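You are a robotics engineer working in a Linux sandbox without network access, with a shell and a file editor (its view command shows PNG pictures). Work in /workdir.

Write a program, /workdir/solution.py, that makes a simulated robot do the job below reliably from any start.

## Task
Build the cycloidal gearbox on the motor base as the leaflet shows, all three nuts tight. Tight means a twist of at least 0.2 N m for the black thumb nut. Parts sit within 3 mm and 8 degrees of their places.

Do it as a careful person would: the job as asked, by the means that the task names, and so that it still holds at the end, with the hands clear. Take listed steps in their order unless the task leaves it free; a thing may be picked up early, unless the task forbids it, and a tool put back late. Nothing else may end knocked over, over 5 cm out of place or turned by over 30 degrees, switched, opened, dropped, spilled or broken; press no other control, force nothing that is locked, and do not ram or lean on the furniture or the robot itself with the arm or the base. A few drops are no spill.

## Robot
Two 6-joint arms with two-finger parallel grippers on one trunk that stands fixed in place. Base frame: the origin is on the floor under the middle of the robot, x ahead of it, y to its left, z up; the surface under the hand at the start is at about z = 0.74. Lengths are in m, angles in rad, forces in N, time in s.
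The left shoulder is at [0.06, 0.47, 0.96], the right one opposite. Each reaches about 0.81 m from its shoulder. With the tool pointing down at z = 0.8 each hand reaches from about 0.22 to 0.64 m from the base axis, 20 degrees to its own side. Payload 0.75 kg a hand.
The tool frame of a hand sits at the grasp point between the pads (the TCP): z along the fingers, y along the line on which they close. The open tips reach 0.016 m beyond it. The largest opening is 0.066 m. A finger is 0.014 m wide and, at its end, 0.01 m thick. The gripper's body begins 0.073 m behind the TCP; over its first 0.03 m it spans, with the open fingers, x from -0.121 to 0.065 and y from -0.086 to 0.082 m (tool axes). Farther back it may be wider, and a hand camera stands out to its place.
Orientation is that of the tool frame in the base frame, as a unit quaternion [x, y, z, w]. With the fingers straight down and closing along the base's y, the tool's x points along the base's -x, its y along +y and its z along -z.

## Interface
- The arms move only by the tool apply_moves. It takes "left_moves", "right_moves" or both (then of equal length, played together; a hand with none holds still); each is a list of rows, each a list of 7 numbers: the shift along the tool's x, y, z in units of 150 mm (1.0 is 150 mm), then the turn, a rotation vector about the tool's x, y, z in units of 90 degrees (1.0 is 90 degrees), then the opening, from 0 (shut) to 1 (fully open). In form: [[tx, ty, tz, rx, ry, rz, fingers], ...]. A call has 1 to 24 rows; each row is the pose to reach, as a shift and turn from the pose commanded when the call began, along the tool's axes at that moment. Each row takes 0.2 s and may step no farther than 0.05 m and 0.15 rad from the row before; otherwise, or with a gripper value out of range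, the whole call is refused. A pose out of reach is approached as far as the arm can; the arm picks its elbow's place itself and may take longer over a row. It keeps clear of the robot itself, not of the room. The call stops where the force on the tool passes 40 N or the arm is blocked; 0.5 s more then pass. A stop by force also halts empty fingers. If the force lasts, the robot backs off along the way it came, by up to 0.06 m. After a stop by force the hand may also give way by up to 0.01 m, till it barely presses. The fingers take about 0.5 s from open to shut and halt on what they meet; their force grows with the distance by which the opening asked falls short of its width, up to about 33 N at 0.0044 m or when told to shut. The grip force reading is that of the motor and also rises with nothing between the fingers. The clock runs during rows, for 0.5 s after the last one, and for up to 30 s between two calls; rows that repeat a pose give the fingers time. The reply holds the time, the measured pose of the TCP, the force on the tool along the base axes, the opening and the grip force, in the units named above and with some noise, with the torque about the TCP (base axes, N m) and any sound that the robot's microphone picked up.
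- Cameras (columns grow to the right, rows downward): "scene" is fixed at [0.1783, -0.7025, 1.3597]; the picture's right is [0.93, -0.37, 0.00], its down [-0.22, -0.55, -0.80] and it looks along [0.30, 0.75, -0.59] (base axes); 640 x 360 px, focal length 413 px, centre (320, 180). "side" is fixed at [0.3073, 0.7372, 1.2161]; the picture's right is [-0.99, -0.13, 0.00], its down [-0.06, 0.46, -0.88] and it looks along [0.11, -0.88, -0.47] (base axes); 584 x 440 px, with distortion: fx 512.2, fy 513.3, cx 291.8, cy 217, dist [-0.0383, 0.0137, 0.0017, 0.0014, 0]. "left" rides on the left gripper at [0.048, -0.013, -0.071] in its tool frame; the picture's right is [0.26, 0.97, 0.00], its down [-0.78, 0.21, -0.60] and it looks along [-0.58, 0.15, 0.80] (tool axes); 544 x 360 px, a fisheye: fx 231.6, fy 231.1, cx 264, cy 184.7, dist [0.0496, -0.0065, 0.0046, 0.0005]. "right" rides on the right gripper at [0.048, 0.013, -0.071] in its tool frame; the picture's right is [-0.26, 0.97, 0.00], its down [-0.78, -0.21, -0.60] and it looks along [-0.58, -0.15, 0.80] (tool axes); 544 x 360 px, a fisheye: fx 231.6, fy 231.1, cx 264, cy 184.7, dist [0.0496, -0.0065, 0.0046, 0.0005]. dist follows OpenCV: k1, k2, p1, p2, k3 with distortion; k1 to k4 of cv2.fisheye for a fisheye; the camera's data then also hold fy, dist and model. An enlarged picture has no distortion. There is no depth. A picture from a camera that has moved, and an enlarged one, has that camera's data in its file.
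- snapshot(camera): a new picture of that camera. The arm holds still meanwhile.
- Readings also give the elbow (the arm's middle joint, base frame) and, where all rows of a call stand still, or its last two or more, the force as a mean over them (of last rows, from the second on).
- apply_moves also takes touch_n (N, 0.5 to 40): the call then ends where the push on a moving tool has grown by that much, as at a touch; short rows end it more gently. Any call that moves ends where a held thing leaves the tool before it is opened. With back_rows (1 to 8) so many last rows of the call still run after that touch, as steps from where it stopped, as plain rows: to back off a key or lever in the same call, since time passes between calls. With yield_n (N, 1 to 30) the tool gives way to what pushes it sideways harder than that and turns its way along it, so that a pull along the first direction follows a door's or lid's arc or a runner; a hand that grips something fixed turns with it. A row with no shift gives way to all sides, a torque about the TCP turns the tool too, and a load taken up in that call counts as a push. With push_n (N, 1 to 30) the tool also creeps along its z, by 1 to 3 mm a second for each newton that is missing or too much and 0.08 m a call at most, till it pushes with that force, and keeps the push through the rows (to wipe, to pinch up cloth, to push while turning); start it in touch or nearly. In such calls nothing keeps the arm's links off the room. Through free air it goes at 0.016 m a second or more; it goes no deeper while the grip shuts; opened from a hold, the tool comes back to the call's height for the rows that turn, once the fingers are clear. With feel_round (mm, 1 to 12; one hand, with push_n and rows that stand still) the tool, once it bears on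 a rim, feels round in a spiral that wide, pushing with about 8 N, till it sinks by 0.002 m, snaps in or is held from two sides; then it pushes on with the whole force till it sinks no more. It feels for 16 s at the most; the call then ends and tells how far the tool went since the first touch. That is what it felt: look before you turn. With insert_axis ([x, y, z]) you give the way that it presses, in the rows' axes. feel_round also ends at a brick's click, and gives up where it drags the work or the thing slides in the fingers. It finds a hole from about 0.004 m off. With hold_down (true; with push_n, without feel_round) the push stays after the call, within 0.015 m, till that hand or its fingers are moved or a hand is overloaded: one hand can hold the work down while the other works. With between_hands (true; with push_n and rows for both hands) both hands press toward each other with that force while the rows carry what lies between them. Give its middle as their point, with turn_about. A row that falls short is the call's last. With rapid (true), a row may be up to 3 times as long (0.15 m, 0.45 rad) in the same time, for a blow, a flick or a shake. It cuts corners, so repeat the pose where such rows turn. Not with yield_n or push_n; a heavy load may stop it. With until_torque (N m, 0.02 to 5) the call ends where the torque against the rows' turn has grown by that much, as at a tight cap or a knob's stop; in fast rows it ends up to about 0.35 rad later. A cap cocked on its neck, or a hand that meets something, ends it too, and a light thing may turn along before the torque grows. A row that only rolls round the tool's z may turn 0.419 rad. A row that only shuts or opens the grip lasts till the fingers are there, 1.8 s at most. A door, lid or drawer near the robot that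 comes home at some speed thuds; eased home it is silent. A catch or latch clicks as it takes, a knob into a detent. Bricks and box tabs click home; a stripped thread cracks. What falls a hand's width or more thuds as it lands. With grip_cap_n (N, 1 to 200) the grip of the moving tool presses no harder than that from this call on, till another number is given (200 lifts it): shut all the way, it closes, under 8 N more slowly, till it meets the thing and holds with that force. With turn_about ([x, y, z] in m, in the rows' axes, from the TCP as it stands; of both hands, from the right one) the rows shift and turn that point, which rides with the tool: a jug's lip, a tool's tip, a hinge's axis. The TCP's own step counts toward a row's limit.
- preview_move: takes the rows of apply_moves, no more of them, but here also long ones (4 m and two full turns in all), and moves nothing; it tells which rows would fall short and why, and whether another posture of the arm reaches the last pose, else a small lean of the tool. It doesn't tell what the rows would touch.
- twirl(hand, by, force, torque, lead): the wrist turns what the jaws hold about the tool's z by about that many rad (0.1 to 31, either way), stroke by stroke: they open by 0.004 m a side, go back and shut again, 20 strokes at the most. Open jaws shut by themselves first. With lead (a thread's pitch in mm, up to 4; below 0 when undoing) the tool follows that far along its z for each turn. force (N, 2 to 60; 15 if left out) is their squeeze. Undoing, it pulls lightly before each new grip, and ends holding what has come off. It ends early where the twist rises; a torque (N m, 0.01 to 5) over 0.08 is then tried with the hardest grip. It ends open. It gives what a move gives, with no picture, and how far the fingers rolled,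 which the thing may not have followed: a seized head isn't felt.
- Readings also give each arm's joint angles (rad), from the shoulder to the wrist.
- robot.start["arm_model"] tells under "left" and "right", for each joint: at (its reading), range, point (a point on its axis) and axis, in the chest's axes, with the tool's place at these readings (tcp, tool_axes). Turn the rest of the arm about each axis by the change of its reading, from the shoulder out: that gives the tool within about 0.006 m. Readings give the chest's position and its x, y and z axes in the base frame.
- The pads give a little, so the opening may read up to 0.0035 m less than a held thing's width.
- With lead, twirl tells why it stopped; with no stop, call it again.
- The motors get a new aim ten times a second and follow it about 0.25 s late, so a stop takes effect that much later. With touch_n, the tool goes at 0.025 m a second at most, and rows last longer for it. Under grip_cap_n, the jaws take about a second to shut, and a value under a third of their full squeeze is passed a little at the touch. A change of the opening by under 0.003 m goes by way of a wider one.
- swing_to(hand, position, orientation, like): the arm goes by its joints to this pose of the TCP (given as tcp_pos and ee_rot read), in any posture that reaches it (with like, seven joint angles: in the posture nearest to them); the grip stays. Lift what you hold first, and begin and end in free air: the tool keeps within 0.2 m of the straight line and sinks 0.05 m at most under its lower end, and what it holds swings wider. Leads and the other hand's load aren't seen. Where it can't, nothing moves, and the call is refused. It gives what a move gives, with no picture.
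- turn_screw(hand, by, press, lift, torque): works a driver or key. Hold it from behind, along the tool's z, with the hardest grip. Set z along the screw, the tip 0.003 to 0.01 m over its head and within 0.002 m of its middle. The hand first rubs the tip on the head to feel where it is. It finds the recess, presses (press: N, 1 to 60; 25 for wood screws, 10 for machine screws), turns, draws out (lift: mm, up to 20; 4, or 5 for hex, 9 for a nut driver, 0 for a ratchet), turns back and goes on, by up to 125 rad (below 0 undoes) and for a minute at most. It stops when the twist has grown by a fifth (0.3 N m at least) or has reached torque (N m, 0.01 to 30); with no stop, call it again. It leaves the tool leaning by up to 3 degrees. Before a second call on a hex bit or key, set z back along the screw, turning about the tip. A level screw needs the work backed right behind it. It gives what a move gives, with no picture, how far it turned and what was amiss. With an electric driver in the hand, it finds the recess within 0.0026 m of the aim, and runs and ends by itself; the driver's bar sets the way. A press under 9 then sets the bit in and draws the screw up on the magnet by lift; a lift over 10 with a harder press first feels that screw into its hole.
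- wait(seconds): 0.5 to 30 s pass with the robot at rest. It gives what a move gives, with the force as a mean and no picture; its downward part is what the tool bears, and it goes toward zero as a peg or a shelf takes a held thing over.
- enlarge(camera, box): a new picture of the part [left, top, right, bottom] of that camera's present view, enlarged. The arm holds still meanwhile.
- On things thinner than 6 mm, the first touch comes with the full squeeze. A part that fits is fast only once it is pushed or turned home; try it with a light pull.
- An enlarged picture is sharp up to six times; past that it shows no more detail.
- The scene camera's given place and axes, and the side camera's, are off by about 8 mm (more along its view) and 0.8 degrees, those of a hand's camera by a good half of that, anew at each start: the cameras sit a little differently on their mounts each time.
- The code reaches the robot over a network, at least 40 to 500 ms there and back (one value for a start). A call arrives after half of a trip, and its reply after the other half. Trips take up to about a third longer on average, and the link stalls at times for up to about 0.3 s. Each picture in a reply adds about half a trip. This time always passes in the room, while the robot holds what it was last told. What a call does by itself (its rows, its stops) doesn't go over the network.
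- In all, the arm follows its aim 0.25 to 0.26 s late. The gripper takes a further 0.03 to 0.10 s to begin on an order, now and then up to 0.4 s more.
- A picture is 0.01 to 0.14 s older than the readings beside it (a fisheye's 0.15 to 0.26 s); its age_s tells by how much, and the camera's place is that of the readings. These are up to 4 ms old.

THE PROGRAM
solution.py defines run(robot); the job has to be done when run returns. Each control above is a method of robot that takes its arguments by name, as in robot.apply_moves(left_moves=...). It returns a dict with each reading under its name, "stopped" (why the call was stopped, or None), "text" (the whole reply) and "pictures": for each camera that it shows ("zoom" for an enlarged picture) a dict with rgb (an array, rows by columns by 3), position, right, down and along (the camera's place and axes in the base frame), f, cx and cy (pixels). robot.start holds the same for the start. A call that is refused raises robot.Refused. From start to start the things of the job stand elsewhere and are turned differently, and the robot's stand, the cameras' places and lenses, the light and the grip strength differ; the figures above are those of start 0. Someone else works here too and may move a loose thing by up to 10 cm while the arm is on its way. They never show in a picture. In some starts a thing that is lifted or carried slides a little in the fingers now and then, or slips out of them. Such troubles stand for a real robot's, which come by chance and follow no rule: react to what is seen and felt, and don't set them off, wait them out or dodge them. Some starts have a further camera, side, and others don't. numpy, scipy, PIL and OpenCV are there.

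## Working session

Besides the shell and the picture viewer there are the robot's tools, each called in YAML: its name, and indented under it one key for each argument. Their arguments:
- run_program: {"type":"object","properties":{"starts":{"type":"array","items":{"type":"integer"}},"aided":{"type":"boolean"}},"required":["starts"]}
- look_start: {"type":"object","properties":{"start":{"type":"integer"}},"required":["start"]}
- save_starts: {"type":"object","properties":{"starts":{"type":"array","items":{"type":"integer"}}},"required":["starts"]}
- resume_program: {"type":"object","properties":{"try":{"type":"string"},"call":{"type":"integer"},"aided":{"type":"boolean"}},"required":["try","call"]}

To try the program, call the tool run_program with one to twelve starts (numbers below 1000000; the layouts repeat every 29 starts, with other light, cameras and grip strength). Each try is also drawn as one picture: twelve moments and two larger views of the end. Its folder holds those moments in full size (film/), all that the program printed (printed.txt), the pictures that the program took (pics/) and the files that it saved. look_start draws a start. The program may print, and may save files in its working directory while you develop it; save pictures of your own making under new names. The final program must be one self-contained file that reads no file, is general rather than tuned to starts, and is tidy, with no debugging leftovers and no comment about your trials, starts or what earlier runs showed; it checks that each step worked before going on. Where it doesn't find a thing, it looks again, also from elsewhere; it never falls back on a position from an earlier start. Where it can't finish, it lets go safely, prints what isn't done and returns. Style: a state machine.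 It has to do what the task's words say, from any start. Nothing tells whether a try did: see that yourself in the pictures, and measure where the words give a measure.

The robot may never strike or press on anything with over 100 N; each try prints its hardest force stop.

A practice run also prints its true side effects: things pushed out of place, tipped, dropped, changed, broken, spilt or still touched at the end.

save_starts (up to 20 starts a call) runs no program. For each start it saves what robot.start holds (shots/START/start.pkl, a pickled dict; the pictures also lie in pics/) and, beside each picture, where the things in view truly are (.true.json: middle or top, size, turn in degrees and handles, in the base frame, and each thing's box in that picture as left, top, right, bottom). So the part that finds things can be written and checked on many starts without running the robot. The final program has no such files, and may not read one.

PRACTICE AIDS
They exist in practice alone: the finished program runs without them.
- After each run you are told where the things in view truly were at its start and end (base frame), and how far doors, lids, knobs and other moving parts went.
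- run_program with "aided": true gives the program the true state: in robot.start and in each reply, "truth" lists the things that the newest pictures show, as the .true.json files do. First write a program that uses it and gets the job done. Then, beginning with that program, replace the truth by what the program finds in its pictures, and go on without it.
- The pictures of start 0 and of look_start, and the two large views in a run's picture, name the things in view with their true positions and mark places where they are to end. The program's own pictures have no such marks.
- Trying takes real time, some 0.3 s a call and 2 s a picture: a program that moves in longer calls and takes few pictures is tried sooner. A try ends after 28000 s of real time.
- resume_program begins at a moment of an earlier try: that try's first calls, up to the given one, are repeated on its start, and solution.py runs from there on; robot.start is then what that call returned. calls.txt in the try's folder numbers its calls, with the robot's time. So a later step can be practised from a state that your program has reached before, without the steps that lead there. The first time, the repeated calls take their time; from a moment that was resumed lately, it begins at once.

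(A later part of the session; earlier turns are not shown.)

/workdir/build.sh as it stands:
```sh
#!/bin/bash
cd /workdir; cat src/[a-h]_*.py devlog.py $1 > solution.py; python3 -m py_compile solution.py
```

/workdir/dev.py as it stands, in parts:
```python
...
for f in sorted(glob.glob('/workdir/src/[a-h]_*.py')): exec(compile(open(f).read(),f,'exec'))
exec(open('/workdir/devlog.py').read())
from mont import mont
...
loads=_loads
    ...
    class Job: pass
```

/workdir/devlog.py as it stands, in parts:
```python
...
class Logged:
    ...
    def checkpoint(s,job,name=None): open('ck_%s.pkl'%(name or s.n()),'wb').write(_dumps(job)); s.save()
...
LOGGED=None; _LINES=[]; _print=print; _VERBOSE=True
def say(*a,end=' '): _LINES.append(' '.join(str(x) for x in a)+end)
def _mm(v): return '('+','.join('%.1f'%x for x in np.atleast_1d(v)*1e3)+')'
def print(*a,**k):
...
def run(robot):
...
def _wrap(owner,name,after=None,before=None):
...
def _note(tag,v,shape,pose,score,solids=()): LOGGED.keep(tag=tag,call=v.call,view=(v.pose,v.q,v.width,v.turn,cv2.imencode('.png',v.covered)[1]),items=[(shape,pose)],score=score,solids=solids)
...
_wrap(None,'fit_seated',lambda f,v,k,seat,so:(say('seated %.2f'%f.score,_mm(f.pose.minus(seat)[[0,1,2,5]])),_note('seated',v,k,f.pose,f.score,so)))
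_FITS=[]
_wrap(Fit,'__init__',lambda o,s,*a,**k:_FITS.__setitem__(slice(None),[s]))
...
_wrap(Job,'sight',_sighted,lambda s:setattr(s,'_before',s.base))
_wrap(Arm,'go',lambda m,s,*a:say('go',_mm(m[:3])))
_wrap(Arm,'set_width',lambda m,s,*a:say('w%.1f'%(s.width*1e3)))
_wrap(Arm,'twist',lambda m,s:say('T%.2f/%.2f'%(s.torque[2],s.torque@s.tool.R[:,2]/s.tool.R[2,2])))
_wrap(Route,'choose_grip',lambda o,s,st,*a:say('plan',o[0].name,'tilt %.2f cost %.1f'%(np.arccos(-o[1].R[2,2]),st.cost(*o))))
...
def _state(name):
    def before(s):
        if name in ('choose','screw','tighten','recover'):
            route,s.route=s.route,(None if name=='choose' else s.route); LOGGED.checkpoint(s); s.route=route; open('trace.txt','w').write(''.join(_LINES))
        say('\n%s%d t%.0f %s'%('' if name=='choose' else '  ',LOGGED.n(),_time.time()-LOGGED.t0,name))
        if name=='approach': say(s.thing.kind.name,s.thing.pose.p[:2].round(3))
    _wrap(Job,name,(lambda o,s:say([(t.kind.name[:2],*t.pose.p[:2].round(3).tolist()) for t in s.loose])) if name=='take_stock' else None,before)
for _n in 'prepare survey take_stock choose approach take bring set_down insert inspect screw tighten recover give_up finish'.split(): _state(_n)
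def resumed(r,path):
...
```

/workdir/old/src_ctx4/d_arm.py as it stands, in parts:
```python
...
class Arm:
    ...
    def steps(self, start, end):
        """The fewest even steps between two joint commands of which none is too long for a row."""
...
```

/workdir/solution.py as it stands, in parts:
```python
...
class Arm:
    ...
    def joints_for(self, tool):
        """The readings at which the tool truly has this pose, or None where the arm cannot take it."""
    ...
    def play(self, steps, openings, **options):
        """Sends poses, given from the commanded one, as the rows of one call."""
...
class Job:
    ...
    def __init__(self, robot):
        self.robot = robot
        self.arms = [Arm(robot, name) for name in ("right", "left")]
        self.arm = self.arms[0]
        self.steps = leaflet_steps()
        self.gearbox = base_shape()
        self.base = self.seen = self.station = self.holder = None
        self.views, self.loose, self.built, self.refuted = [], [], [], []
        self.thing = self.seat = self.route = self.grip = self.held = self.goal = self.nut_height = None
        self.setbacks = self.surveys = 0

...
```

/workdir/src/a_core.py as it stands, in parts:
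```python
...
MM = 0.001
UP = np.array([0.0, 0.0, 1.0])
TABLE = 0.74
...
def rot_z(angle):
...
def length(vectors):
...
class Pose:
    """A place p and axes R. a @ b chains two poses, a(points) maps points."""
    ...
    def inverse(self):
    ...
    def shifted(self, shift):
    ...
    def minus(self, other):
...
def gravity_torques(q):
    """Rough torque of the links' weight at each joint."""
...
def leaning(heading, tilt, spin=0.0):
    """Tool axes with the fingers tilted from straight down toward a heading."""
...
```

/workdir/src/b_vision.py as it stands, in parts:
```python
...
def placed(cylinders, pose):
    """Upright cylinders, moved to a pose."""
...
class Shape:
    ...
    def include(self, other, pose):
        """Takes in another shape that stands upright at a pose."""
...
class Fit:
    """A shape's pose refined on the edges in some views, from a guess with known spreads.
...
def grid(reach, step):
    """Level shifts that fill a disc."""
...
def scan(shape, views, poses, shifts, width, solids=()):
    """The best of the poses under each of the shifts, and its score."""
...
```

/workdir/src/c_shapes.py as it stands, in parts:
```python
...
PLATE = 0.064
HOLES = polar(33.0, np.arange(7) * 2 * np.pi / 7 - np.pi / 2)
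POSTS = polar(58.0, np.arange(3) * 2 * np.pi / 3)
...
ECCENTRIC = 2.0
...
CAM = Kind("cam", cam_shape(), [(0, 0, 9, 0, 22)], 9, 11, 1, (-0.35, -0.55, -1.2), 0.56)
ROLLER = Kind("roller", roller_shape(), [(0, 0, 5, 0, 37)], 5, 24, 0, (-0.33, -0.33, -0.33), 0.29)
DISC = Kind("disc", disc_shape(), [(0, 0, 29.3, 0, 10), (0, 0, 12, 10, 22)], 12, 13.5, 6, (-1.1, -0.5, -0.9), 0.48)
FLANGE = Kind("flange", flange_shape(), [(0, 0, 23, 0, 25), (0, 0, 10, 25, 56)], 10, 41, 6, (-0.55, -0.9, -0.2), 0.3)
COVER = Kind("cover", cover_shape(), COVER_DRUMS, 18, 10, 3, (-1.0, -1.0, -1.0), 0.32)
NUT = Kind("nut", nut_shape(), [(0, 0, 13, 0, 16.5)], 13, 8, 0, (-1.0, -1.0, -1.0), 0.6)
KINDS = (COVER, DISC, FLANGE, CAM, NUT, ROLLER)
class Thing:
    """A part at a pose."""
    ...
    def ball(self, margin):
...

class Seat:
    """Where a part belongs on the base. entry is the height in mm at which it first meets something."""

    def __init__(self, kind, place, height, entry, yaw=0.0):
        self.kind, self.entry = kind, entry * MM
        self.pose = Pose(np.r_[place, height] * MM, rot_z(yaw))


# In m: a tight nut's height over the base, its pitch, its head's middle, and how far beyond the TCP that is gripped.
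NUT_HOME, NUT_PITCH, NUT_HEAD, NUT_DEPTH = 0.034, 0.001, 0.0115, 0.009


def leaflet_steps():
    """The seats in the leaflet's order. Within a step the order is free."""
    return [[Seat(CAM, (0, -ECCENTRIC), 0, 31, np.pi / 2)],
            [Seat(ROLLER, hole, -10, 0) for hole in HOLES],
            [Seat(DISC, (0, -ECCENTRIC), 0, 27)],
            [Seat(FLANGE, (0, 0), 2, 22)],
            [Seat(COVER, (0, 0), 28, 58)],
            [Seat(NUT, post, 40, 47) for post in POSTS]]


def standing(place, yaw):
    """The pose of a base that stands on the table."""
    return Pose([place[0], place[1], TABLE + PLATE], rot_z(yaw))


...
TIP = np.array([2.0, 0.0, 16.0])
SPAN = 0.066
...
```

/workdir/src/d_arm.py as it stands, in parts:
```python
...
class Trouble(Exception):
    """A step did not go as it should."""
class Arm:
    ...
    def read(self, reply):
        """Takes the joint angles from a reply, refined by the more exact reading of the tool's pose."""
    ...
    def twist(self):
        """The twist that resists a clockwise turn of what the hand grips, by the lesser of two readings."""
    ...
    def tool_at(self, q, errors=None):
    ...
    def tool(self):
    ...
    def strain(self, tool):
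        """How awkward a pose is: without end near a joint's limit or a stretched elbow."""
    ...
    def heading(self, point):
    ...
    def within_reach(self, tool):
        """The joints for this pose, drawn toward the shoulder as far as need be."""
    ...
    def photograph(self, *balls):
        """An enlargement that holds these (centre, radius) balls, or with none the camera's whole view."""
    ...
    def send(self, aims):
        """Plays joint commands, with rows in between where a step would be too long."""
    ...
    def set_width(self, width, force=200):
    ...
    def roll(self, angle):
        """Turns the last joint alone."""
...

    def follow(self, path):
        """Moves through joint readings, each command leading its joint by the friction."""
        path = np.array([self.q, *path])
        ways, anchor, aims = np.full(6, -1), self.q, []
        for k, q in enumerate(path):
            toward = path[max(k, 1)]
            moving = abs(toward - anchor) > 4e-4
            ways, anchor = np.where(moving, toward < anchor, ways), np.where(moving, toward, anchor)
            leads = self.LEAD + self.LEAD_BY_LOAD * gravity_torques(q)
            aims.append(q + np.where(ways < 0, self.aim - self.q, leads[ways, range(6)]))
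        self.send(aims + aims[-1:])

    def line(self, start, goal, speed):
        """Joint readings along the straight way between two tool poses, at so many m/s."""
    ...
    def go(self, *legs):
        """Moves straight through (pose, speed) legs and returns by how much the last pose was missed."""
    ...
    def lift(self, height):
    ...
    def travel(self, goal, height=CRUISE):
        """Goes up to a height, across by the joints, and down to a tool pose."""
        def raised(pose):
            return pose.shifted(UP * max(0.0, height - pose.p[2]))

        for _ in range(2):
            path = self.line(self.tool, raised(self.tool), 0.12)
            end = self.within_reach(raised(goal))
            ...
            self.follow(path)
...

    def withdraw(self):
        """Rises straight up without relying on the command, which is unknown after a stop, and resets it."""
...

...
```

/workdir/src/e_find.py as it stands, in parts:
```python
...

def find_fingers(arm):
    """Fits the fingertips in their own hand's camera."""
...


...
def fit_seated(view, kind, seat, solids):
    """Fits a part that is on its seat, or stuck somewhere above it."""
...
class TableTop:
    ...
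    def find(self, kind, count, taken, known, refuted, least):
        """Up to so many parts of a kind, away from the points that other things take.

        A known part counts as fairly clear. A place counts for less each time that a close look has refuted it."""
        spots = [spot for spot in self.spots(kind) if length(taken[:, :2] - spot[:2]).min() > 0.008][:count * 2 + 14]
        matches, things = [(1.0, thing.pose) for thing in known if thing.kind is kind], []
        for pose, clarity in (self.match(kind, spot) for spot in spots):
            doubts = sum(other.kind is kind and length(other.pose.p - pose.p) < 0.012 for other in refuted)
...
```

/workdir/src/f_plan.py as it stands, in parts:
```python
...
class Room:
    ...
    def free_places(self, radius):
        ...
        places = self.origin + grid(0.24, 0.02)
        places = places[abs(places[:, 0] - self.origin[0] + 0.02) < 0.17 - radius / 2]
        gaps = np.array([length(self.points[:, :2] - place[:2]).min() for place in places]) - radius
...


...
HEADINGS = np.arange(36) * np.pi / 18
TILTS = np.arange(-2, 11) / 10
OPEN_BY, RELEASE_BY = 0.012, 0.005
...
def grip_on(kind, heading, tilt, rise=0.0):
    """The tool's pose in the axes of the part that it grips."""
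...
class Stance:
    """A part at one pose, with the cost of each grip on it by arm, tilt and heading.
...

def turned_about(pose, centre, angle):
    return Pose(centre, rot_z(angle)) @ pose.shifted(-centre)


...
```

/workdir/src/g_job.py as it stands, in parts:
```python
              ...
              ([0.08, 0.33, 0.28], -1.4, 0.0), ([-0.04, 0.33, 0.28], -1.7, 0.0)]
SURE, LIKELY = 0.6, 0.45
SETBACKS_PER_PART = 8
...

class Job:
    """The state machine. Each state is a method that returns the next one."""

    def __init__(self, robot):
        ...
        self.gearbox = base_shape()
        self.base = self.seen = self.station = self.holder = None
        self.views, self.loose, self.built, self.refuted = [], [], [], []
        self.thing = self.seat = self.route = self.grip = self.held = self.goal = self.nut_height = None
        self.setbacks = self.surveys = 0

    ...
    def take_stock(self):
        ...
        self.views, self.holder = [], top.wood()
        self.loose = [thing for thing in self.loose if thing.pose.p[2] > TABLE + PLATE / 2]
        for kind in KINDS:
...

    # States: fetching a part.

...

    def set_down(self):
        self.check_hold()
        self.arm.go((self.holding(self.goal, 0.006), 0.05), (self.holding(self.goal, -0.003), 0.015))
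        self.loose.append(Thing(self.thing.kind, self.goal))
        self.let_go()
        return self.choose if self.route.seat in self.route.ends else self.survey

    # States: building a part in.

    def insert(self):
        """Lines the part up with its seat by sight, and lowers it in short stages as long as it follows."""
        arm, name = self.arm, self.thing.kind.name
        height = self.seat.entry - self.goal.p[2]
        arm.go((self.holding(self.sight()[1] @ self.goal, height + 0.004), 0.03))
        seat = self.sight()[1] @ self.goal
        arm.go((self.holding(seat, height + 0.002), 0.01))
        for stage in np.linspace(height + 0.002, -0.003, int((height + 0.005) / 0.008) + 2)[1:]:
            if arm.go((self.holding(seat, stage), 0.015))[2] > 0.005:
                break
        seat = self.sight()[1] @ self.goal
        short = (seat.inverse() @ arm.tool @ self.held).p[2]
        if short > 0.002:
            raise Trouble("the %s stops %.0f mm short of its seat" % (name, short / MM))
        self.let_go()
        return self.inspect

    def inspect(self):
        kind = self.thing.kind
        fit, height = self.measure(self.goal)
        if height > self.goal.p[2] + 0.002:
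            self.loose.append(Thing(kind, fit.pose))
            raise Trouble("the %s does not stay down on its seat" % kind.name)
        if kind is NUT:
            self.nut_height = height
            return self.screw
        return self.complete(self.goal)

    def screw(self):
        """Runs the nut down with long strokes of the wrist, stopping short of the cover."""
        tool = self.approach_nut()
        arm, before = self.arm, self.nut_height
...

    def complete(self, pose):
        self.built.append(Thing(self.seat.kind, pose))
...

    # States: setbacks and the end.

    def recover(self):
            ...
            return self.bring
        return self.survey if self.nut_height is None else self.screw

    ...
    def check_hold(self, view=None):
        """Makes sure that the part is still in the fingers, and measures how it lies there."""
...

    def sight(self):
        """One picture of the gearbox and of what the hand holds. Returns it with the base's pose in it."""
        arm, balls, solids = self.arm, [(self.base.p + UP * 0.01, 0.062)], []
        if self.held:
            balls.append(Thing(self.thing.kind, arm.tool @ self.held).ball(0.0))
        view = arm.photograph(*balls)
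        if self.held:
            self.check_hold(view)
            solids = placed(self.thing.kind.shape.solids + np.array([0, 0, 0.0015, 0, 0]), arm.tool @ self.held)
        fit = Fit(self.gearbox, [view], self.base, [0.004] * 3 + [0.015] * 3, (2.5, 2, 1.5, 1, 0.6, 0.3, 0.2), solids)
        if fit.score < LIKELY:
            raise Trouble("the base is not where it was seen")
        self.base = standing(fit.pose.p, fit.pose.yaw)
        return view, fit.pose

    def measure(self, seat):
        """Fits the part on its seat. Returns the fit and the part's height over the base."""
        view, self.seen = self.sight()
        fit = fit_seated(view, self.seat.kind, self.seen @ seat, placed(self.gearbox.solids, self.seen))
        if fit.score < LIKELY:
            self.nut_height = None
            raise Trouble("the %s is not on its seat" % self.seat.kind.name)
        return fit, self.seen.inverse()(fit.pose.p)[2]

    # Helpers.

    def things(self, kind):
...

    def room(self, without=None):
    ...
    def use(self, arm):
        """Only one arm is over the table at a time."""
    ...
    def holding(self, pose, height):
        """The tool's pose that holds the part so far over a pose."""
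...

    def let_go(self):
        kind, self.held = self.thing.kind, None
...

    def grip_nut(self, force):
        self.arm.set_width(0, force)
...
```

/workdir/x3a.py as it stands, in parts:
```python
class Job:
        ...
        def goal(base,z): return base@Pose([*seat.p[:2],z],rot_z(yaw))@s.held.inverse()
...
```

```bash
cd /workdir && python3 - <<'E'
def sub(p,old,new,count=1):
    s=open(p).read(); assert s.count(old)>=1,(p,old); open(p,'w').write(s.replace(old,new,count))
def between(p,a,b,new):
    s=open(p).read(); i=s.index(a); k=s.index(b,i); open(p,'w').write(s[:i]+new+s[k:])
sub('src/e_find.py',"""        spots = [spot for spot in self.spots(kind) if length(taken[:, :2] - spot[:2]).min() > 0.008][:count * 2 + 14]
""","""        spots = [spot for spot in self.spots(kind) if length(taken[:, :2] - spot[:2]).min() > 0.008]
        spots = spots[:count + 4 + int(0.09 / kind.radius)]
""")
# arm
p='src/d_arm.py'
sub(p,'''    def follow(self, path):''','''    def leads(self, q):
        return self.LEAD + self.LEAD_BY_LOAD * gravity_torques(q)

    def steady(self):
        """Sets each command midway in its joint's friction, so that the arm does not creep."""
        self.send([self.q + self.leads(self.q).mean(0)])

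    def sweep(self, poses):
        """Moves the command as from the first of these tool poses through the others."""
        path = np.array([self.within_reach(pose) for pose in poses])
        self.send(list(path[1:] - path[0] + self.aim))

    def follow(self, path):''')
sub(p,'''            leads = self.LEAD + self.LEAD_BY_LOAD * gravity_torques(q)
            aims.append(q + np.where(ways < 0, self.aim - self.q, leads[ways, range(6)]))''','''            aims.append(q + np.where(ways < 0, self.aim - self.q, self.leads(q)[ways, range(6)]))''')
between(p,'''        for _ in range(2):
            path = self.line(self.tool, raised''','''    def withdraw''','''        way = goal.minus(self.tool)
        if length(way[:2]) < 0.012 and length(way[3:]) < 0.2:
            height = max(goal.p[2], self.tool.p[2])
        brake = goal.shifted(UP * np.clip(height - goal.p[2], 0, 0.03))
        for _ in range(2):
            path = self.line(self.tool, raised(self.tool), 0.12)
            end = self.within_reach(raised(goal))
            count = int(max(abs(end - path[-1]) / [0.07, 0.07, 0.08, 0.12, 0.12, 0.13])) + 2
            path += [self.within_reach(raised(self.tool_at(q))) for q in np.linspace(path[-1], end, count)[1:]]
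            self.follow(path + self.line(self.tool_at(end), brake, 0.1) + self.line(brake, goal, 0.04))
            miss = self.tool.minus(self.tool_at(self.within_reach(goal)))
            if length(miss[:3] * [1, 1, 0.6]) < 0.009 and length(miss[3:]) < 0.05:
                return
            self.withdraw()
        raise Trouble("the %s arm does not arrive" % self.name)

''')
# shapes
p='src/c_shapes.py'
between(p,'class Seat:','def standing','''class Seat:
    """Where a part belongs on the base. Given in mm: the height at which it first meets something, and from how
    far above its place it drops in by itself."""

    def __init__(self, kind, place, height, entry, drop=2.5, yaw=0.0):
        self.kind, self.entry, self.drop = kind, entry * MM, drop * MM
        self.pose = Pose(np.r_[place, height] * MM, rot_z(yaw))


def leaflet_steps():
    """The seats in the leaflet's order. Within a step the order is free."""
    return [[Seat(CAM, (0, -ECCENTRIC), 0, 31, yaw=np.pi / 2)],
            [Seat(ROLLER, hole, -10, 0, drop=5.5) for hole in HOLES],
            [Seat(DISC, (0, -ECCENTRIC), 0, 27)],
            [Seat(FLANGE, (0, 0), 2, 22)],
            [Seat(COVER, (0, 0), 28, 58)],
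            [Seat(NUT, post, 40, 47) for post in POSTS]]


# In m: a tight nut's height over the base, and its thread's pitch.
NUT_HOME, NUT_PITCH = 0.034, 0.001


''')
p='src/f_plan.py'
sub(p,"places = places[abs(places[:, 0] - self.origin[0] + 0.02) < 0.17 - radius / 2]","places = places[abs(places[:, 0] - self.origin[0] + 0.005) < 0.16 - radius / 2]")
s=open(p).read(); s=s[:s.index('def turned_about')]+'''class Spanner:
    """The arm, and its most upright poses, to turn a nut that will be tight at a point."""

    def __init__(self, arms, home):
        self.home = home
        self.arm, self.tilt = min(itertools.product(arms, np.arange(0, 0.6, 0.02)), key=self.cost)

    def cost(self, way):
        self.arm, self.tilt = way
        poses = [self.spinning().shifted(UP * 0.025), self.tightening(-0.7), self.tightening(0.7)]
        return sum(self.arm.strain(pose) for pose in poses) + 30 * self.tilt ** 2

    def pose(self, angle, grip_height, tip_height):
        """The tool's axis crosses the nut's at one height over its foot, and the fingertips are at another."""
        axes = leaning(self.arm.heading(self.home) - angle, self.tilt)
        beyond = (grip_height - tip_height) / np.cos(self.tilt)
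        return Pose(self.home + UP * grip_height + axes[:, 2] * (beyond - TIP[2] * MM), axes)

    def spinning(self):
        """For rolling the wrist, with the open fingers clear of the cover all round."""
        return self.pose(0, 0.0135, 0.0075 + 0.01 * self.tilt)

    def tightening(self, angle):
        """For a firm grip, turned clockwise about the nut's own axis."""
        return self.pose(angle, 0.0105, 0.004 + 0.005 * self.tilt)
'''
open(p,'w').write(s)
# job
p='src/g_job.py'
between(p,'SURE, LIKELY','class Job','''SURE, LIKELY = 0.6, 0.42
SETBACKS_PER_PART = 8
NUT_OPENING, LONG_STROKE, SHORT_STROKE = 0.035, 5.35, np.linspace(-0.7, 0.7, 12)
# Readings of the twist on a nut in N m: it bears on the cover, it is tight.
BEARING, TIGHT = 0.15, 0.22


''')
sub(p,"self.thing = self.seat = self.route = self.grip = self.held = self.goal = self.nut_height = None\n        self.setbacks = self.surveys = 0","self.thing = self.seat = self.route = self.grip = self.held = self.goal = self.height = None\n        self.unchecked = False\n        self.setbacks = self.surveys = self.spun = 0")
between(p,'''        self.loose = [thing for thing in self.loose if thing.pose.p[2] > TABLE''','''    # States: fetching''','''        known = self.loose
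        self.loose = [thing for thing in known if thing.pose.p[2] > TABLE + PLATE / 2]
        for kind in KINDS:
            wanted = sum(seat.kind is kind for step in self.steps for seat in step) - len(self.things(kind))
            if wanted > 0:
                on_table = [thing for thing in known if thing not in self.loose]
                self.loose += top.find(kind, wanted, self.room().points, on_table, self.refuted, 0.9 - 0.03 * self.setbacks)
        if self.unchecked and len(self.things(self.seat.kind)) < len(self.steps[0]):
            return self.revisit
        self.unchecked = False
        return self.choose

''')
between(p,'''    def set_down(self):''','''    def complete(self''','''    def set_down(self):
        self.check_hold()
        self.arm.go((self.holding(self.goal, 0.012), 0.05))
        self.lower(self.goal, 0.01)
        self.loose.append(Thing(self.thing.kind, self.goal))
        self.let_go()
        return self.choose

    # States: building a part in.

    def insert(self):
        """Lines the part up with its seat by sight, and lowers it."""
        arm, height = self.arm, self.seat.entry - self.goal.p[2]
        arm.go((self.holding(self.sight() @ self.goal, height + 0.007), 0.025))
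        seat, held = self.sight() @ self.goal, self.held
        arm.go((self.holding(seat, height + 0.003), 0.01))
        self.lower(seat, height + 0.003)
        seat = self.sight() @ self.goal
        short = max((seat.inverse() @ arm.tool @ way).p[2] for way in (held, self.held))
        self.held = held
        if short > self.seat.drop:
            raise Trouble("the %s stops %.0f mm short of its seat" % (self.thing.kind.name, short / MM))
        self.unchecked, self.spun = True, 0
        self.let_go()
        return self.inspect

    def inspect(self):
        fit = self.measure()
        if self.height > self.goal.p[2] + 0.002:
            self.loose.append(Thing(self.seat.kind, fit.pose))
            self.unchecked = False
            raise Trouble("the %s does not stay down on its seat" % self.seat.kind.name)
        return self.screw if self.seat.kind is NUT else self.complete

    def revisit(self):
        """Looks at a seat from another side, after a setback with its part."""
        stance = Stance(self.arms, self.room(), self.seat.kind, self.base @ self.goal, is_seat=True)
        costs = stance.costs + 0.5 * np.cos(HEADINGS - 2.1 * self.setbacks)
        which, row, column = np.unravel_index(costs.argmin(), costs.shape)
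        self.use(self.arms[which])
        self.arm.opening = (self.seat.kind.grip_width + 2 * OPEN_BY) / SPAN
        self.arm.travel((stance.pose @ grip_on(self.seat.kind, HEADINGS[column], TILTS[row])).shifted(UP * 0.06))
        return self.inspect

    def screw(self):
        """Runs the nut down to the cover with long strokes of the wrist and a light grip."""
        spanner = self.approach_nut()
        arm, before = self.arm, self.height
        angle = 2 * np.pi * (self.goal.p[2] - NUT_HOME) / NUT_PITCH - self.spun
        count = int(max(angle, 2 * np.pi * (before - NUT_HOME - 0.0005) / NUT_PITCH) / LONG_STROKE)
        if count < 1:
            return self.tighten
        arm.go((spanner.spinning().shifted(UP * 0.02), 0.03), (spanner.spinning(), 0.02))
        arm.steady()
        for stroke in range(count):
            arm.roll(-LONG_STROKE * (1 if stroke else 0.5))
            self.grip_nut(14)
            arm.roll(LONG_STROKE)
            self.spun += LONG_STROKE
            arm.set_width(NUT_OPENING)
        arm.roll(-LONG_STROKE / 2)
        arm.lift(0.025)
        self.measure()
        if before - self.height < 0.2 * (before - NUT_HOME - 0.001):
            raise Trouble("the nut does not run down its stud")
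        return self.screw if self.height > NUT_HOME + 0.0015 else self.tighten

    def tighten(self):
        """Turns the nut in short strokes with the hardest grip. It is done when the twist has stood high for a while."""
        spanner, twists = self.approach_nut(), []
        for _ in range(12):
            twists += self.stroke(spanner, slow=max(twists, default=0) > BEARING)
            if np.clip(np.subtract(twists, BEARING), 0, 0.12).sum() > 1.0:
                break
        self.arm.go((spanner.tightening(0).shifted(UP * 0.025), 0.05))
        self.measure()
        print("Nut: twist of %.2f N m." % max(twists))
        if max(twists) < TIGHT or self.height > NUT_HOME + 0.0015:
            raise Trouble("the nut does not get tight")
        return self.complete

''')
between(p,'''    def complete(self''','''    # States: setbacks''','''    def complete(self):
        pose = self.goal.shifted(UP * (NUT_HOME - self.goal.p[2])) if self.seat.kind is NUT else self.goal
        self.built.append(Thing(self.seat.kind, pose))
        self.gearbox.include(self.seat.kind.shape, pose)
        self.steps[0].remove(self.seat)
        self.steps = [step for step in self.steps if step]
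        self.setbacks, self.unchecked = 0, False
        return self.choose

''')
sub(p,"        return self.survey if self.nut_height is None else self.screw","        return self.revisit if self.unchecked and self.setbacks % 3 else self.survey")
between(p,'''    def sight(self):''','''    # Helpers.''','''    def sight(self):
        """Takes one picture of the gearbox and of what the hand holds. Returns the base's pose in it."""
        arm, balls, solids = self.arm, [(self.base.p + UP * 0.01, 0.062)], []
        if self.held:
            balls.append(Thing(self.thing.kind, arm.tool @ self.held).ball(0.0))
        self.view = arm.photograph(*balls)
        if self.held:
            self.check_hold(self.view)
            solids = placed(self.thing.kind.shape.solids + np.array([0, 0, 0.0015, 0, 0]), arm.tool @ self.held)
        fit = fit_gearbox(self.view, self.gearbox, self.base, solids)
        if fit.score < LIKELY:
            raise Trouble("the base is not where it was seen")
        self.base = standing(fit.pose.p, fit.pose.yaw)
        return fit.pose

    def measure(self):
        """Fits the part on its seat, and so finds its height over the base."""
        self.seen = self.sight()
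        fit = fit_seated(self.view, self.seat.kind, self.seen @ self.goal, placed(self.gearbox.solids, self.seen))
        if fit.score < LIKELY:
            raise Trouble("the %s is not seen on its seat" % self.seat.kind.name)
        self.height = self.seen.inverse()(fit.pose.p)[2]
        return fit

''')
sub(p,"self.base = self.seen = self.station = self.holder = None","self.base = self.view = self.seen = self.station = self.holder = None")
between(p,'''    def let_go(self):''','''    def grip_nut''','''    def lower(self, pose, height):
        """Lowers the part from a height to a little under a pose, in short stages as long as it follows."""
        for stage in np.linspace(height, -0.003, int((height + 0.003) / 0.007) + 2)[1:]:
            if self.arm.go((self.holding(pose, stage), 0.015))[2] > 0.005:
                return

    def let_go(self):
        kind, self.held = self.thing.kind, None
        self.arm.set_width(kind.grip_width + RELEASE_BY)
        self.arm.lift(kind.height - kind.grip_height + 0.025)

    def approach_nut(self):
        """Goes over the nut on its stud and measures it. Returns the way to turn it."""
        home = [*self.goal.p[:2], NUT_HOME]
        spanner = Spanner(self.arms, self.base(home))
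        self.use(spanner.arm)
        self.arm.opening = NUT_OPENING / SPAN
        self.arm.travel(spanner.spinning().shifted(UP * 0.025))
        self.measure()
        spanner.home = self.seen(home)
        return spanner

    def stroke(self, spanner, slow):
        """One short stroke, in steps. Returns the twist at each."""
        arm, first, twists = self.arm, spanner.tightening(SHORT_STROKE[0]), []
        above = UP * max(0.004, arm.tool.p[2] - first.p[2])
        arm.go(*((spanner.tightening(angle).shifted(above), 0.1) for angle in (0, SHORT_STROKE[0])), (first, 0.02))
        arm.steady()
        self.grip_nut(200)
        for start, end in zip(SHORT_STROKE, SHORT_STROKE[1:]):
            arm.sweep([spanner.tightening(angle) for angle in np.linspace(start, end, 5 if slow else 2)])
            twists.append(arm.twist())
        arm.set_width(NUT_OPENING)
        return twists

''')
p='src/e_find.py'
sub(p,'''def find_fingers(arm):''','''def fit_gearbox(view, shape, guess, solids):
    """Fits the base with all that is on it. Where it fits badly or has moved, it is also sought round about."""
    def refined(pose):
        return Fit(shape, [view], pose, [0.004] * 3 + [0.015] * 3, (2.5, 2, 1.5, 1, 0.6, 0.3, 0.2), solids)

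    near = refined(guess)
    if near.score > 0.55 and length(near.pose.p - guess.p) < 0.003:
        return near
    turns = [guess @ Pose(R=rot_z(angle)) for angle in np.arange(-5, 6) * 0.04]
    far = refined(scan(shape, [view], turns, grid(0.015, 0.002), 0.0015, solids)[0])
    return far if far.score > near.score + 0.01 else near


def find_fingers(arm):''')
E
grep -n "nut_height\|nut_pose\|NUT_HEAD\|NUT_DEPTH\|turned_about\|screwing_pose" src/*.py
```

```text
(no output)
```

```bash
cd /workdir && cat > ed.py <<'E'
def sub(p,old,new,count=1):
    s=open(p).read(); assert s.count(old)>=1,(p,old); open(p,'w').write(s.replace(old,new,count))
def between(p,a,b,new):
    s=open(p).read(); i=s.index(a); k=s.index(b,i) if b else len(s); open(p,'w').write(s[:i]+new+s[k:])
A,B,C,D,E_,F,G=['src/'+n+'.py' for n in 'a_core b_vision c_shapes d_arm e_find f_plan g_job'.split()]
E
python3 - <<'E'
from ed import *
between(G,'    def tighten(self):','    def complete(self','''    def tighten(self):
        """Turns the nut a short stroke with the hardest grip, until the twist has stood high for a while."""
        spanner, highest = self.approach_nut(), max(self.twists, default=0)
        strain = np.clip(np.subtract(self.twists, BEARING), 0, 0.12).sum()
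        if strain > 1 and highest >= TIGHT and self.height < NUT_HOME + 0.0015:
            print("A nut is tight, at a twist of %.2f N m." % highest)
            return self.complete
        if len(self.twists) > 12 * len(SHORT_STROKE):
            self.twists = []
            raise Trouble("the nut does not get tight")
        arm, first = self.arm, spanner.tightening(SHORT_STROKE[0])
        arm.go((first.shifted(UP * 0.02), 0.1), (first, 0.02))
        arm.steady()
        self.grip_nut(200)
        for start, end in zip(SHORT_STROKE, SHORT_STROKE[1:]):
            rows = 4 if max(self.twists, default=0) > BEARING else 1
            arm.sweep([spanner.tightening(angle) for angle in np.linspace(start, end, rows + 1)])
            self.twists.append(arm.twist())
        arm.set_width(NUT_OPENING)
        arm.go((spanner.tightening(end).shifted(UP * 0.02), 0.05), (spanner.spinning().shifted(UP * 0.025), 0.1))
        return self.tighten

''')
between(G,'    def stroke(self','    def grip_nut','')
sub(G,"self.unchecked, self.spun = True, 0","self.unchecked, self.spun, self.twists = True, 0, []")
sub(G,"self.views, self.loose, self.built, self.refuted = [], [], [], []","self.views, self.loose, self.built, self.refuted, self.twists = [], [], [], [], []")
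p='devlog.py'
between(p,'_FITS=[]','_wrap(Arm,\'go\'','''def _gearbox(f,v,sh,g,so): _note('base',v,None,f.pose,f.score); say('base %.2f/%d'%(f.score,f.count),_mm(f.pose.minus(g)[[0,1,2,5]]))
_wrap(None,'fit_gearbox',_gearbox)
_wrap(Job,'sight',lambda out,s:s.held and say('off',_mm((out.inverse()@s.arm.tool@s.held).minus(s.goal))))
''')
sub(p,"inspect screw tighten","inspect revisit screw tighten")
sub(p,"('choose','screw','tighten','recover')","('choose','screw','recover')")
sub(p,"say('T%.2f/%.2f'%(s.torque[2],s.torque@s.tool.R[:,2]/s.tool.R[2,2]))","say('T%.0f'%(m*100))")
sub(p,"route,s.route=s.route,(None if name=='choose' else s.route); LOGGED.checkpoint(s); s.route=route;","keep=s.route,s.view; s.route,s.view=(None if name=='choose' else s.route),None; LOGGED.checkpoint(s); s.route,s.view=keep;")
E
cat > z3.py <<'E'
class X(Job):
    extra=0
    def yaw(s):
        T=s.robot.last_truth; p=(s.base@s.seat.pose).p
        n=[t for t in T if 'nut' in t['name'] and length(np.array(t['centre'][:2])-p[:2])<0.025]; c=[t for t in T if 'cover' in t['name']]
        return (n[0]['yaw']-c[0]['yaw'],n[0]['centre'][2],c[0]['yaw']) if n and c else (0,0,0)
    def measure(s):
        f=Job.measure(s)
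        if s.seat.kind is NUT:
            y=s.yaw()
            if not s.spun: s.y0=y[0]
            say('PAST',(s.y0-y[0]+180)%360-180,y[1:])
        return f
    def complete(s):
        if s.seat.kind is NUT and not s.setbacks:
            mode=len(s.steps[0]); arm=s.arm; say('\nEXTRA',mode,'F',max(l[2].get(arm.name+'_gripper_force',0) for l in s.robot.log[-30:]))
            for k in range(2):
                sp=s.approach_nut(); say('tilt',sp.tilt)
                if mode==3:
                    s.twists=[0.2]; Job.tighten(s); continue
                g=sp.spinning() if sp.tilt>0.1 else sp.tightening(0)
                arm.go((g.shifted(UP*0.02),0.05),(g,0.02)); arm.steady(); arm.roll(-1.8); s.grip_nut(200)
                if mode==2: arm.roll(3.6)
                else: arm.play([np.r_[0,0,0,0,0,0.44*(k+1)] for k in range(8)],[0]*8,rapid=True); arm.aim=arm.aim+np.eye(6)[5]*3.52
                arm.set_width(NUT_OPENING); arm.roll(-1.8); arm.lift(0.025)
            s.approach_nut()
        return Job.complete(s)
    def choose(s):
        if s.steps and s.setbacks>=3 and not s.things(s.steps[0][0].kind):
            print('SKIP',s.steps[0][0].kind.name); s.steps[0].pop(); s.steps=[x for x in s.steps if x]; s.setbacks=0; return s.choose
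        return Job.choose(s)
def main(r):
    X(r).run()
E
./build.sh z3.py; cat > q5.py <<'E'
from dev import *
j=loads('runs/035_start2/ck_844.pkl')
for s in leaflet_steps()[-1]:
  for dx in (0,0.02):
    sp=Spanner(j.arms,j.base([s.pose.p[0]+dx,s.pose.p[1],NUT_HOME])); print(sp.arm.name,sp.tilt,sp.cost((sp.arm,sp.tilt)),j.base.inverse()(sp.spinning().p),j.base.inverse()(sp.spinning()(UP*0.016)),j.base.inverse()(sp.tightening(0.7).p),sp.arm.joints_for(sp.tightening(0.7)),sp.arm.joints_for(sp.tightening(-0.7)))
E
python3 q5.py; grep -n "rapid" runs/*/solution.py | head -3
```

```text
left 0.32 4.501103648647427 [0.0546 0.0024 0.0599] [ 0.0588 -0.0005  0.0447] [0.0571 0.0033 0.0548] [-0.69    1.0695  0.5111 -0.255   1.3427  0.844 ] [-0.8343  1.0699  0.5104  0.2002  1.3433 -0.7604]
left 0.42 6.943496553309822 [0.0733 0.0032 0.0603] [ 0.0787 -0.0004  0.0457] [0.0768 0.0044 0.0547] [-0.6513  1.0966  0.4817 -0.3361  1.2823  0.8853] [-0.838   1.0973  0.4806  0.2815  1.2832 -0.8016]
left 0.0 0.03023619749257724 [-0.029   0.0502  0.0575] [-0.029   0.0502  0.0415] [-0.029   0.0502  0.054 ] [-0.7784  0.7677  1.0601 -0.0275  1.3226  0.7416] [-0.7784  0.7677  1.0601 -0.0275  1.3226 -0.6584]
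left 0.02 0.047638403063421306 [-0.0092  0.0503  0.0577] [-0.0089  0.0502  0.0417] [-0.0091  0.0504  0.0541] [-0.7525  0.8247  0.9526 -0.0407  1.3577  0.7494] [-0.7622  0.8248  0.9526 -0.0141  1.3577 -0.6662]
right 0.1 0.5098245553990379 [-0.0295 -0.0512  0.0584] [-0.0288 -0.0498  0.0425] [-0.0299 -0.0506  0.0544] [ 0.94    0.902   0.8128 -0.1033  1.3378  0.7748] [ 0.8926  0.9017  0.8131  0.0318  1.3374 -0.6973]
right 0.12 0.8738953457298162 [-0.0097 -0.0514  0.0586] [-0.0087 -0.0497  0.0427] [-0.0101 -0.0506  0.0545] [ 0.915   0.9428  0.7353 -0.1169  1.3598  0.7792] [ 0.8588  0.9424  0.7357  0.0452  1.3593 -0.7019]
```

```bash
cd /workdir && python3 - <<'E'
from ed import *
sub('z3.py',"else: arm.play([np.r_[0,0,0,0,0,0.44*(k+1)] for k in range(8)],[0]*8,rapid=True); arm.aim=arm.aim+np.eye(6)[5]*3.52","""else:
                    try: arm.play([np.r_[0,0,0,0,0,1.2*min(k+1,3)] for k in range(4)],[0]*4,rapid=True); arm.aim=arm.aim+np.eye(6)[5]*3.6
                    except s.robot.Refused as e: say(e); arm.roll(3.6)""")
E
./build.sh z3.py; python3 -m pyflakes solution.py 2>/dev/null | head
```

```text
(no output)
```

run_program:
  starts: [1,4,6,8]
  aided: true

```text
start 1: the program ran to its end; ended at 2414 s after 1051 calls; force stops 0; side effects: grip tip1 tipped; grip tip1 was pushed out of place; picture: runs/038_start1/film.png
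truly, at the start (base frame, m): brass cam middle [0.395, 0.187, 0.751], turned -9.0 degrees; steel roller middle [0.421, 0.047, 0.758], turned -21.0 degrees; steel roller middle [0.349, -0.094, 0.758], turned 104.0 degrees; steel roller middle [0.511, -0.057, 0.758], turned -37.0 degrees; steel roller middle [0.272, -0.18, 0.758], turned 145.0 degrees; steel roller middle [0.5, 0.144, 0.758], turned -124.0 degrees; steel roller middle [0.335, -0.139, 0.758], turned 30.0 degrees; steel roller middle [0.366, 0.145, 0.758], turned 5.0 degrees; green lobed disc middle [0.498, 0.023, 0.751], turned -16.0 degrees; purple output flange middle [0.627, -0.075, 0.768], turned -115.0 degrees; clear cover middle [0.596, -0.332, 0.75], turned 164.0 degrees; black thumb nut middle [0.565, -0.21, 0.748], turned 62.0 degrees; black thumb nut middle [0.461, -0.323, 0.748], turned -64.0 degrees; black thumb nut middle [0.343, -0.329, 0.748], turned 63.0 degrees; roller holder middle [0.34, 0.02, 0.749], turned -90.0 degrees; orange fingertip middle [0.435, 0.22, 0.753], turned -90.0 degrees
truly, at the end (base frame, m): brass cam middle [0.284, -0.113, 0.749], turned 134.0 degrees; steel roller middle [0.437, -0.138, 0.812], turned 9.0 degrees; steel roller middle [0.441, -0.202, 0.812], turned 46.0 degrees; steel roller middle [0.468, -0.194, 0.812], turned -44.0 degrees; steel roller middle [0.465, -0.143, 0.812], turned 128.0 degrees; steel roller middle [0.479, -0.168, 0.812], turned 46.0 degrees; steel roller middle [0.417, -0.185, 0.812], turned 77.0 degrees; steel roller middle [0.416, -0.157, 0.812], turned -106.0 degrees; green lobed disc middle [0.447, -0.171, 0.815], turned -161.0 degrees; purple output flange middle [0.446, -0.169, 0.834], turned -101.0 degrees; clear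 cover middle [0.438, -0.179, 0.842], turned 140.0 degrees; black thumb nut middle [0.503, -0.18, 0.846], turned 48.0 degrees; black thumb nut middle [0.426, -0.115, 0.846], turned -134.0 degrees; black thumb nut middle [0.409, -0.214, 0.846], turned 36.0 degrees; brass hand nut middle [0.315, 0.44, 0.748], turned -90.0 degrees; blue lock pin middle [0.331, 0.352, 0.755], turned -90.0 degrees
86 Setback: the cam is not where it was seen
119 Setback: no cam is found
157 Setback: no cam is found
219 Setback: the cam is not where it was seen
255 SKIP cam
273 Setback: the roller stops 12 mm short of its seat
285 Setback: the roller stops 9 mm short of its seat
317 Setback: the roller stops 9 mm short of its seat
373 Setback: the roller stops 8 mm short of its seat
395 Setback: the fingers do not get round the roller
479 Setback: there is no room to grip the roller
582 Setback: the fingers do not get round the flange
775 A nut is tight, at a twist of 0.37 N m.
910 A nut is tight, at a twist of 0.41 N m.
1025 A nut is tight, at a twist of 0.37 N m.
1051 The gearbox is built and its three nuts are tight.
1051 calls 1051 real 4236 s

start 4: the program ran to its end; ended at 2206 s after 1051 calls; force stops 0; side effects: none; picture: runs/038_start4/film.png
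truly, at the start (base frame, m): brass cam middle [0.573, 0.141, 0.751], turned 81.0 degrees; steel roller middle [0.385, 0.365, 0.758], turned -28.0 degrees; steel roller middle [0.613, 0.195, 0.758], turned 159.0 degrees; steel roller middle [0.289, -0.068, 0.758], turned -149.0 degrees; steel roller middle [0.571, -0.014, 0.758], turned 80.0 degrees; steel roller middle [0.275, -0.004, 0.758], turned 80.0 degrees; steel roller middle [0.321, -0.004, 0.758], turned 91.0 degrees; steel roller middle [0.354, 0.374, 0.758], turned 104.0 degrees; green lobed disc middle [0.434, 0.183, 0.751], turned 71.0 degrees; purple output flange middle [0.526, 0.261, 0.768], turned -142.0 degrees; clear cover middle [0.56, -0.186, 0.75], turned 176.0 degrees; black thumb nut middle [0.484, -0.078, 0.748], turned -164.0 degrees; black thumb nut middle [0.323, 0.105, 0.748], turned -167.0 degrees; black thumb nut middle [0.434, -0.239, 0.748], turned 97.0 degrees; motor base middle [0.455, 0.03, 0.795], turned -90.0 degrees; roller holder middle [0.34, 0.22, 0.749], turned -90.0 degrees
truly, at the end (base frame, m): brass cam middle [0.466, 0.036, 0.815], turned -93.0 degrees; steel roller middle [0.341, 0.011, 0.745], turned -59.0 degrees; steel roller middle [0.498, 0.044, 0.812], turned 126.0 degrees; steel roller middle [0.434, 0.047, 0.812], turned -135.0 degrees; steel roller middle [0.491, 0.017, 0.812], turned 107.0 degrees; steel roller middle [0.482, 0.067, 0.812], turned 118.0 degrees; steel roller middle [0.453, 0.069, 0.812], turned 128.0 degrees; steel roller middle [0.439, 0.019, 0.812], turned 70.0 degrees; green lobed disc middle [0.466, 0.036, 0.815], turned 87.0 degrees; purple output flange middle [0.466, 0.038, 0.834], turned -152.0 degrees; clear cover middle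 [0.459, 0.028, 0.842], turned 147.0 degrees; black thumb nut middle [0.524, 0.036, 0.846], turned -175.0 degrees; black thumb nut middle [0.439, 0.09, 0.846], turned 136.0 degrees; black thumb nut middle [0.434, -0.01, 0.846], turned 76.0 degrees; brass collet middle [0.335, -0.44, 0.766], turned -90.0 degrees; blue lock pin middle [0.331, 0.508, 0.755], turned -90.0 degrees
68 Setback: the cam is not where it was seen
270 Setback: the roller stops 14 mm short of its seat
287 Setback: the roller is not where it was seen
346 Setback: the fingers do not get round the roller
405 Setback: the roller is not where it was seen
439 Setback: no roller is found
472 Setback: no roller is found
505 SKIP roller
691 A nut is tight, at a twist of 0.33 N m.
829 A nut is tight, at a twist of 0.34 N m.
836 Setback: stopped in row 8 (right hand): the held thing left the tool; the commanded pose is now the measured one
852 A nut is tight, at a twist of 0.34 N m.
889 Setback: the nut stops 7 mm short of its seat
1049 A nut is tight, at a twist of 0.34 N m.
1051 The gearbox is built and its three nuts are tight.
1051 calls 1051 real 4329 s

start 6: the program ran to its end; ended at 1441 s after 739 calls; force stops 0; side effects: none; picture: runs/038_start6/film.png
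truly, at the start (base frame, m): brass cam middle [0.577, 0.021, 0.751], turned 33.0 degrees; steel roller middle [0.266, 0.201, 0.758], turned 103.0 degrees; steel roller middle [0.277, 0.163, 0.758], turned -77.0 degrees; steel roller middle [0.554, 0.147, 0.758], turned 64.0 degrees; steel roller middle [0.429, 0.192, 0.758], turned -131.0 degrees; steel roller middle [0.262, -0.062, 0.758], turned 36.0 degrees; steel roller middle [0.427, 0.149, 0.758], turned -58.0 degrees; steel roller middle [0.615, 0.119, 0.758], turned -130.0 degrees; green lobed disc middle [0.422, 0.356, 0.751], turned -17.0 degrees; purple output flange middle [0.498, 0.273, 0.768], turned 25.0 degrees; clear cover middle [0.46, -0.141, 0.75], turned -145.0 degrees; black thumb nut middle [0.321, -0.049, 0.748], turned -29.0 degrees; black thumb nut middle [0.303, -0.266, 0.748], turned 50.0 degrees; black thumb nut middle [0.333, 0.09, 0.748], turned 154.0 degrees; gripper finger middle [0.545, 0.419, 0.781], turned -90.0 degrees; orange fingertip middle [0.435, 0.42, 0.753], turned -90.0 degrees
truly, at the end (base frame, m): brass cam middle [0.455, 0.038, 0.815], turned -82.0 degrees; steel roller middle [0.437, 0.068, 0.812], turned 132.0 degrees; steel roller middle [0.422, 0.043, 0.812], turned -72.0 degrees; steel roller middle [0.458, 0.007, 0.812], turned 41.0 degrees; steel roller middle [0.465, 0.071, 0.812], turned -117.0 degrees; steel roller middle [0.485, 0.051, 0.812], turned 63.0 degrees; steel roller middle [0.431, 0.017, 0.812], turned -72.0 degrees; steel roller middle [0.482, 0.023, 0.812], turned -135.0 degrees; green lobed disc middle [0.455, 0.038, 0.815], turned 158.0 degrees; purple output flange middle [0.455, 0.04, 0.834], turned -23.0 degrees; clear cover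 middle [0.468, 0.042, 0.842], turned -83.0 degrees; black thumb nut middle [0.512, 0.047, 0.846], turned -61.0 degrees; black thumb nut middle [0.431, -0.013, 0.846], turned 107.0 degrees; black thumb nut middle [0.42, 0.086, 0.846], turned 49.0 degrees; brass collet middle [0.335, -0.44, 0.766], turned -90.0 degrees; blue lock pin middle [0.331, 0.508, 0.755], turned -90.0 degrees
166 Setback: the roller stops 10 mm short of its seat
248 Setback: the fingers do not get round the roller
490 A nut is tight, at a twist of 0.40 N m.
601 Setback: stopped in row 4 (left hand): the held thing left the tool; the commanded pose is now the measured one
629 A nut is tight, at a twist of 0.53 N m.
649 Setback: the nut stops 5 mm short of its seat
737 A nut is tight, at a twist of 0.40 N m.
739 The gearbox is built and its three nuts are tight.
739 calls 739 real 3102 s

start 8: the program ran to its end; ended at 1903 s after 848 calls; force stops 0; side effects: none; picture: runs/038_start8/film.png
truly, at the start (base frame, m): brass cam middle [0.59, 0.167, 0.751], turned 132.0 degrees; steel roller middle [0.642, -0.014, 0.758], turned 78.0 degrees; steel roller middle [0.445, 0.063, 0.758], turned 132.0 degrees; steel roller middle [0.408, 0.048, 0.758], turned -155.0 degrees; steel roller middle [0.298, -0.003, 0.758], turned -144.0 degrees; steel roller middle [0.591, 0.063, 0.758], turned -15.0 degrees; steel roller middle [0.521, 0.114, 0.758], turned 46.0 degrees; steel roller middle [0.527, -0.207, 0.758], turned 111.0 degrees; green lobed disc middle [0.316, -0.166, 0.751], turned -10.0 degrees; purple output flange middle [0.571, -0.03, 0.768], turned -158.0 degrees; clear cover middle [0.593, -0.329, 0.75], turned -88.0 degrees; black thumb nut middle [0.364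, -0.324, 0.748], turned 15.0 degrees; black thumb nut middle [0.473, -0.28, 0.748], turned -68.0 degrees; black thumb nut middle [0.449, -0.222, 0.748], turned 85.0 degrees; roller holder middle [0.34, 0.12, 0.749], turned -90.0 degrees; motor base middle [0.455, -0.07, 0.795], turned -90.0 degrees
truly, at the end (base frame, m): brass cam middle [0.459, -0.06, 0.815], turned -92.0 degrees; steel roller middle [0.491, -0.052, 0.812], turned -106.0 degrees; steel roller middle [0.427, -0.049, 0.812], turned 148.0 degrees; steel roller middle [0.446, -0.027, 0.812], turned -128.0 degrees; steel roller middle [0.457, -0.091, 0.812], turned -139.0 degrees; steel roller middle [0.432, -0.077, 0.812], turned -49.0 degrees; steel roller middle [0.474, -0.029, 0.812], turned -8.0 degrees; steel roller middle [0.483, -0.08, 0.812], turned 123.0 degrees; green lobed disc middle [0.459, -0.06, 0.815], turned 26.0 degrees; purple output flange middle [0.459, -0.058, 0.834], turned 85.0 degrees; clear cover middle [0.472, -0.059, 0.842], turned -93.0 degrees; black thumb nut middle [0.427, -0.106, 0.846], turned -18.0 degrees; black thumb nut middle [0.432, -0.006, 0.846], turned -78.0 degrees; black thumb nut middle [0.516, -0.061, 0.846], turned 74.0 degrees; pin rest middle [0.333, 0.43, 0.748], turned -90.0 degrees; brass collet middle [0.335, -0.54, 0.766], turned -90.0 degrees
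243 Setback: the fingers do not get round the roller
284 Setback: the fingers do not get round the roller
542 A nut is tight, at a twist of 0.39 N m.
695 A nut is tight, at a twist of 0.32 N m.
712 Setback: stopped in row 6 (right hand): the held thing left the tool; the commanded pose is now the measured one
728 A nut is tight, at a twist of 0.32 N m.
822 A nut is tight, at a twist of 0.35 N m.
848 The gearbox is built and its three nuts are tight.
848 calls 848 real 3800 s
```

```bash
cd /workdir; cat > past.py <<'E'
import sys,re
for f in sys.argv[1:]:
    print(f); s=open(f+'/trace.txt').read(); o=[]
    for m in re.finditer(r'PAST (\S+) \(([^,]*), ([^)]*)\)|EXTRA (\d) F (\S+)|tilt (\S+) go|approach nut|\*\*\* ([^\n]*)|((?:T-?\d+ )+)|tilt (\S+) w|tilt (\S+) \n',s):
        if m.group(1): o.append('%d'%float(m.group(1)))
        elif m.group(4): o.append('| EXTRA%s F%s'%(m.group(4),m.group(5)))
        elif m.group(0)=='approach nut': o.append('\n')
        elif m.group(7): o.append('!' if 'Setback' in m.group(7) and 'PAST' in s[:m.start()] else '')
        elif m.group(8): T=[int(x[1:]) for x in m.group(8).split()]; o.append('[%d %d %d]'%(min(T),sum(T)/len(T),max(T)))
    print(' '.join(x for x in o if x))
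E
python3 past.py runs/038_*
```

```text
runs/038_start1

 0 0 -23 -23 [0 7 13] 58 [18 25 37] 83 [16 24 34] 87 | EXTRA3 F32.6 87 87 [15 24 33] 90 90 [16 24 37] 92 
 0 0 -22 -22 [3 21 31] 23 [-14 23 41] 27 | EXTRA2 F32.7 27 28 29 
 0 0 -27 -27 [2 18 31] 18 [9 25 37] 22 | EXTRA1 F32.6 22 24 24
runs/038_start4

 0 0 -38 -38 [0 8 22] 44 [9 23 31] 56 [9 21 33] 59 | EXTRA3 F33.6 59 59 [17 25 37] 62 62 [8 23 39] 65 
 0 0 -19 -19 [4 20 34] 23 [10 23 33] 26 | EXTRA2 F33.8 26 ! 28 28 28 
 
 ! 0 0 30 30 [-5 -2 6] 111 [-2 2 8] -170 [-6 0 7] -88 [-8 8 22] -23 [12 20 34] -17 [7 20 30] 16
runs/038_start6

 0 0 -22 -22 [-1 2 7] 59 [12 24 40] 104 [20 30 40] 108 | EXTRA3 F33.4 108 108 [13 29 42] 111 111 [16 29 44] 114 
 0 0 2 2 [16 33 53] ! 38 38 38 [17 26 40] 69 
 ! 0 0 2 2 [15 25 36] 28 [17 26 40] 31
runs/038_start8

 0 0 -23 -23 [8 19 36] 21 [10 23 39] 25 | EXTRA3 F33.7 25 25 [12 23 38] 28 28 [11 24 37] 31 
 0 0 -25 -25 [5 15 28] 18 [8 19 29] 22 [10 20 32] 25 | EXTRA2 F33.5 25 26 ! 26 26 26 
 0 0 5 5 [8 22 35] 23 [13 22 35] 26 | EXTRA1 F33.4 26 27 27
```

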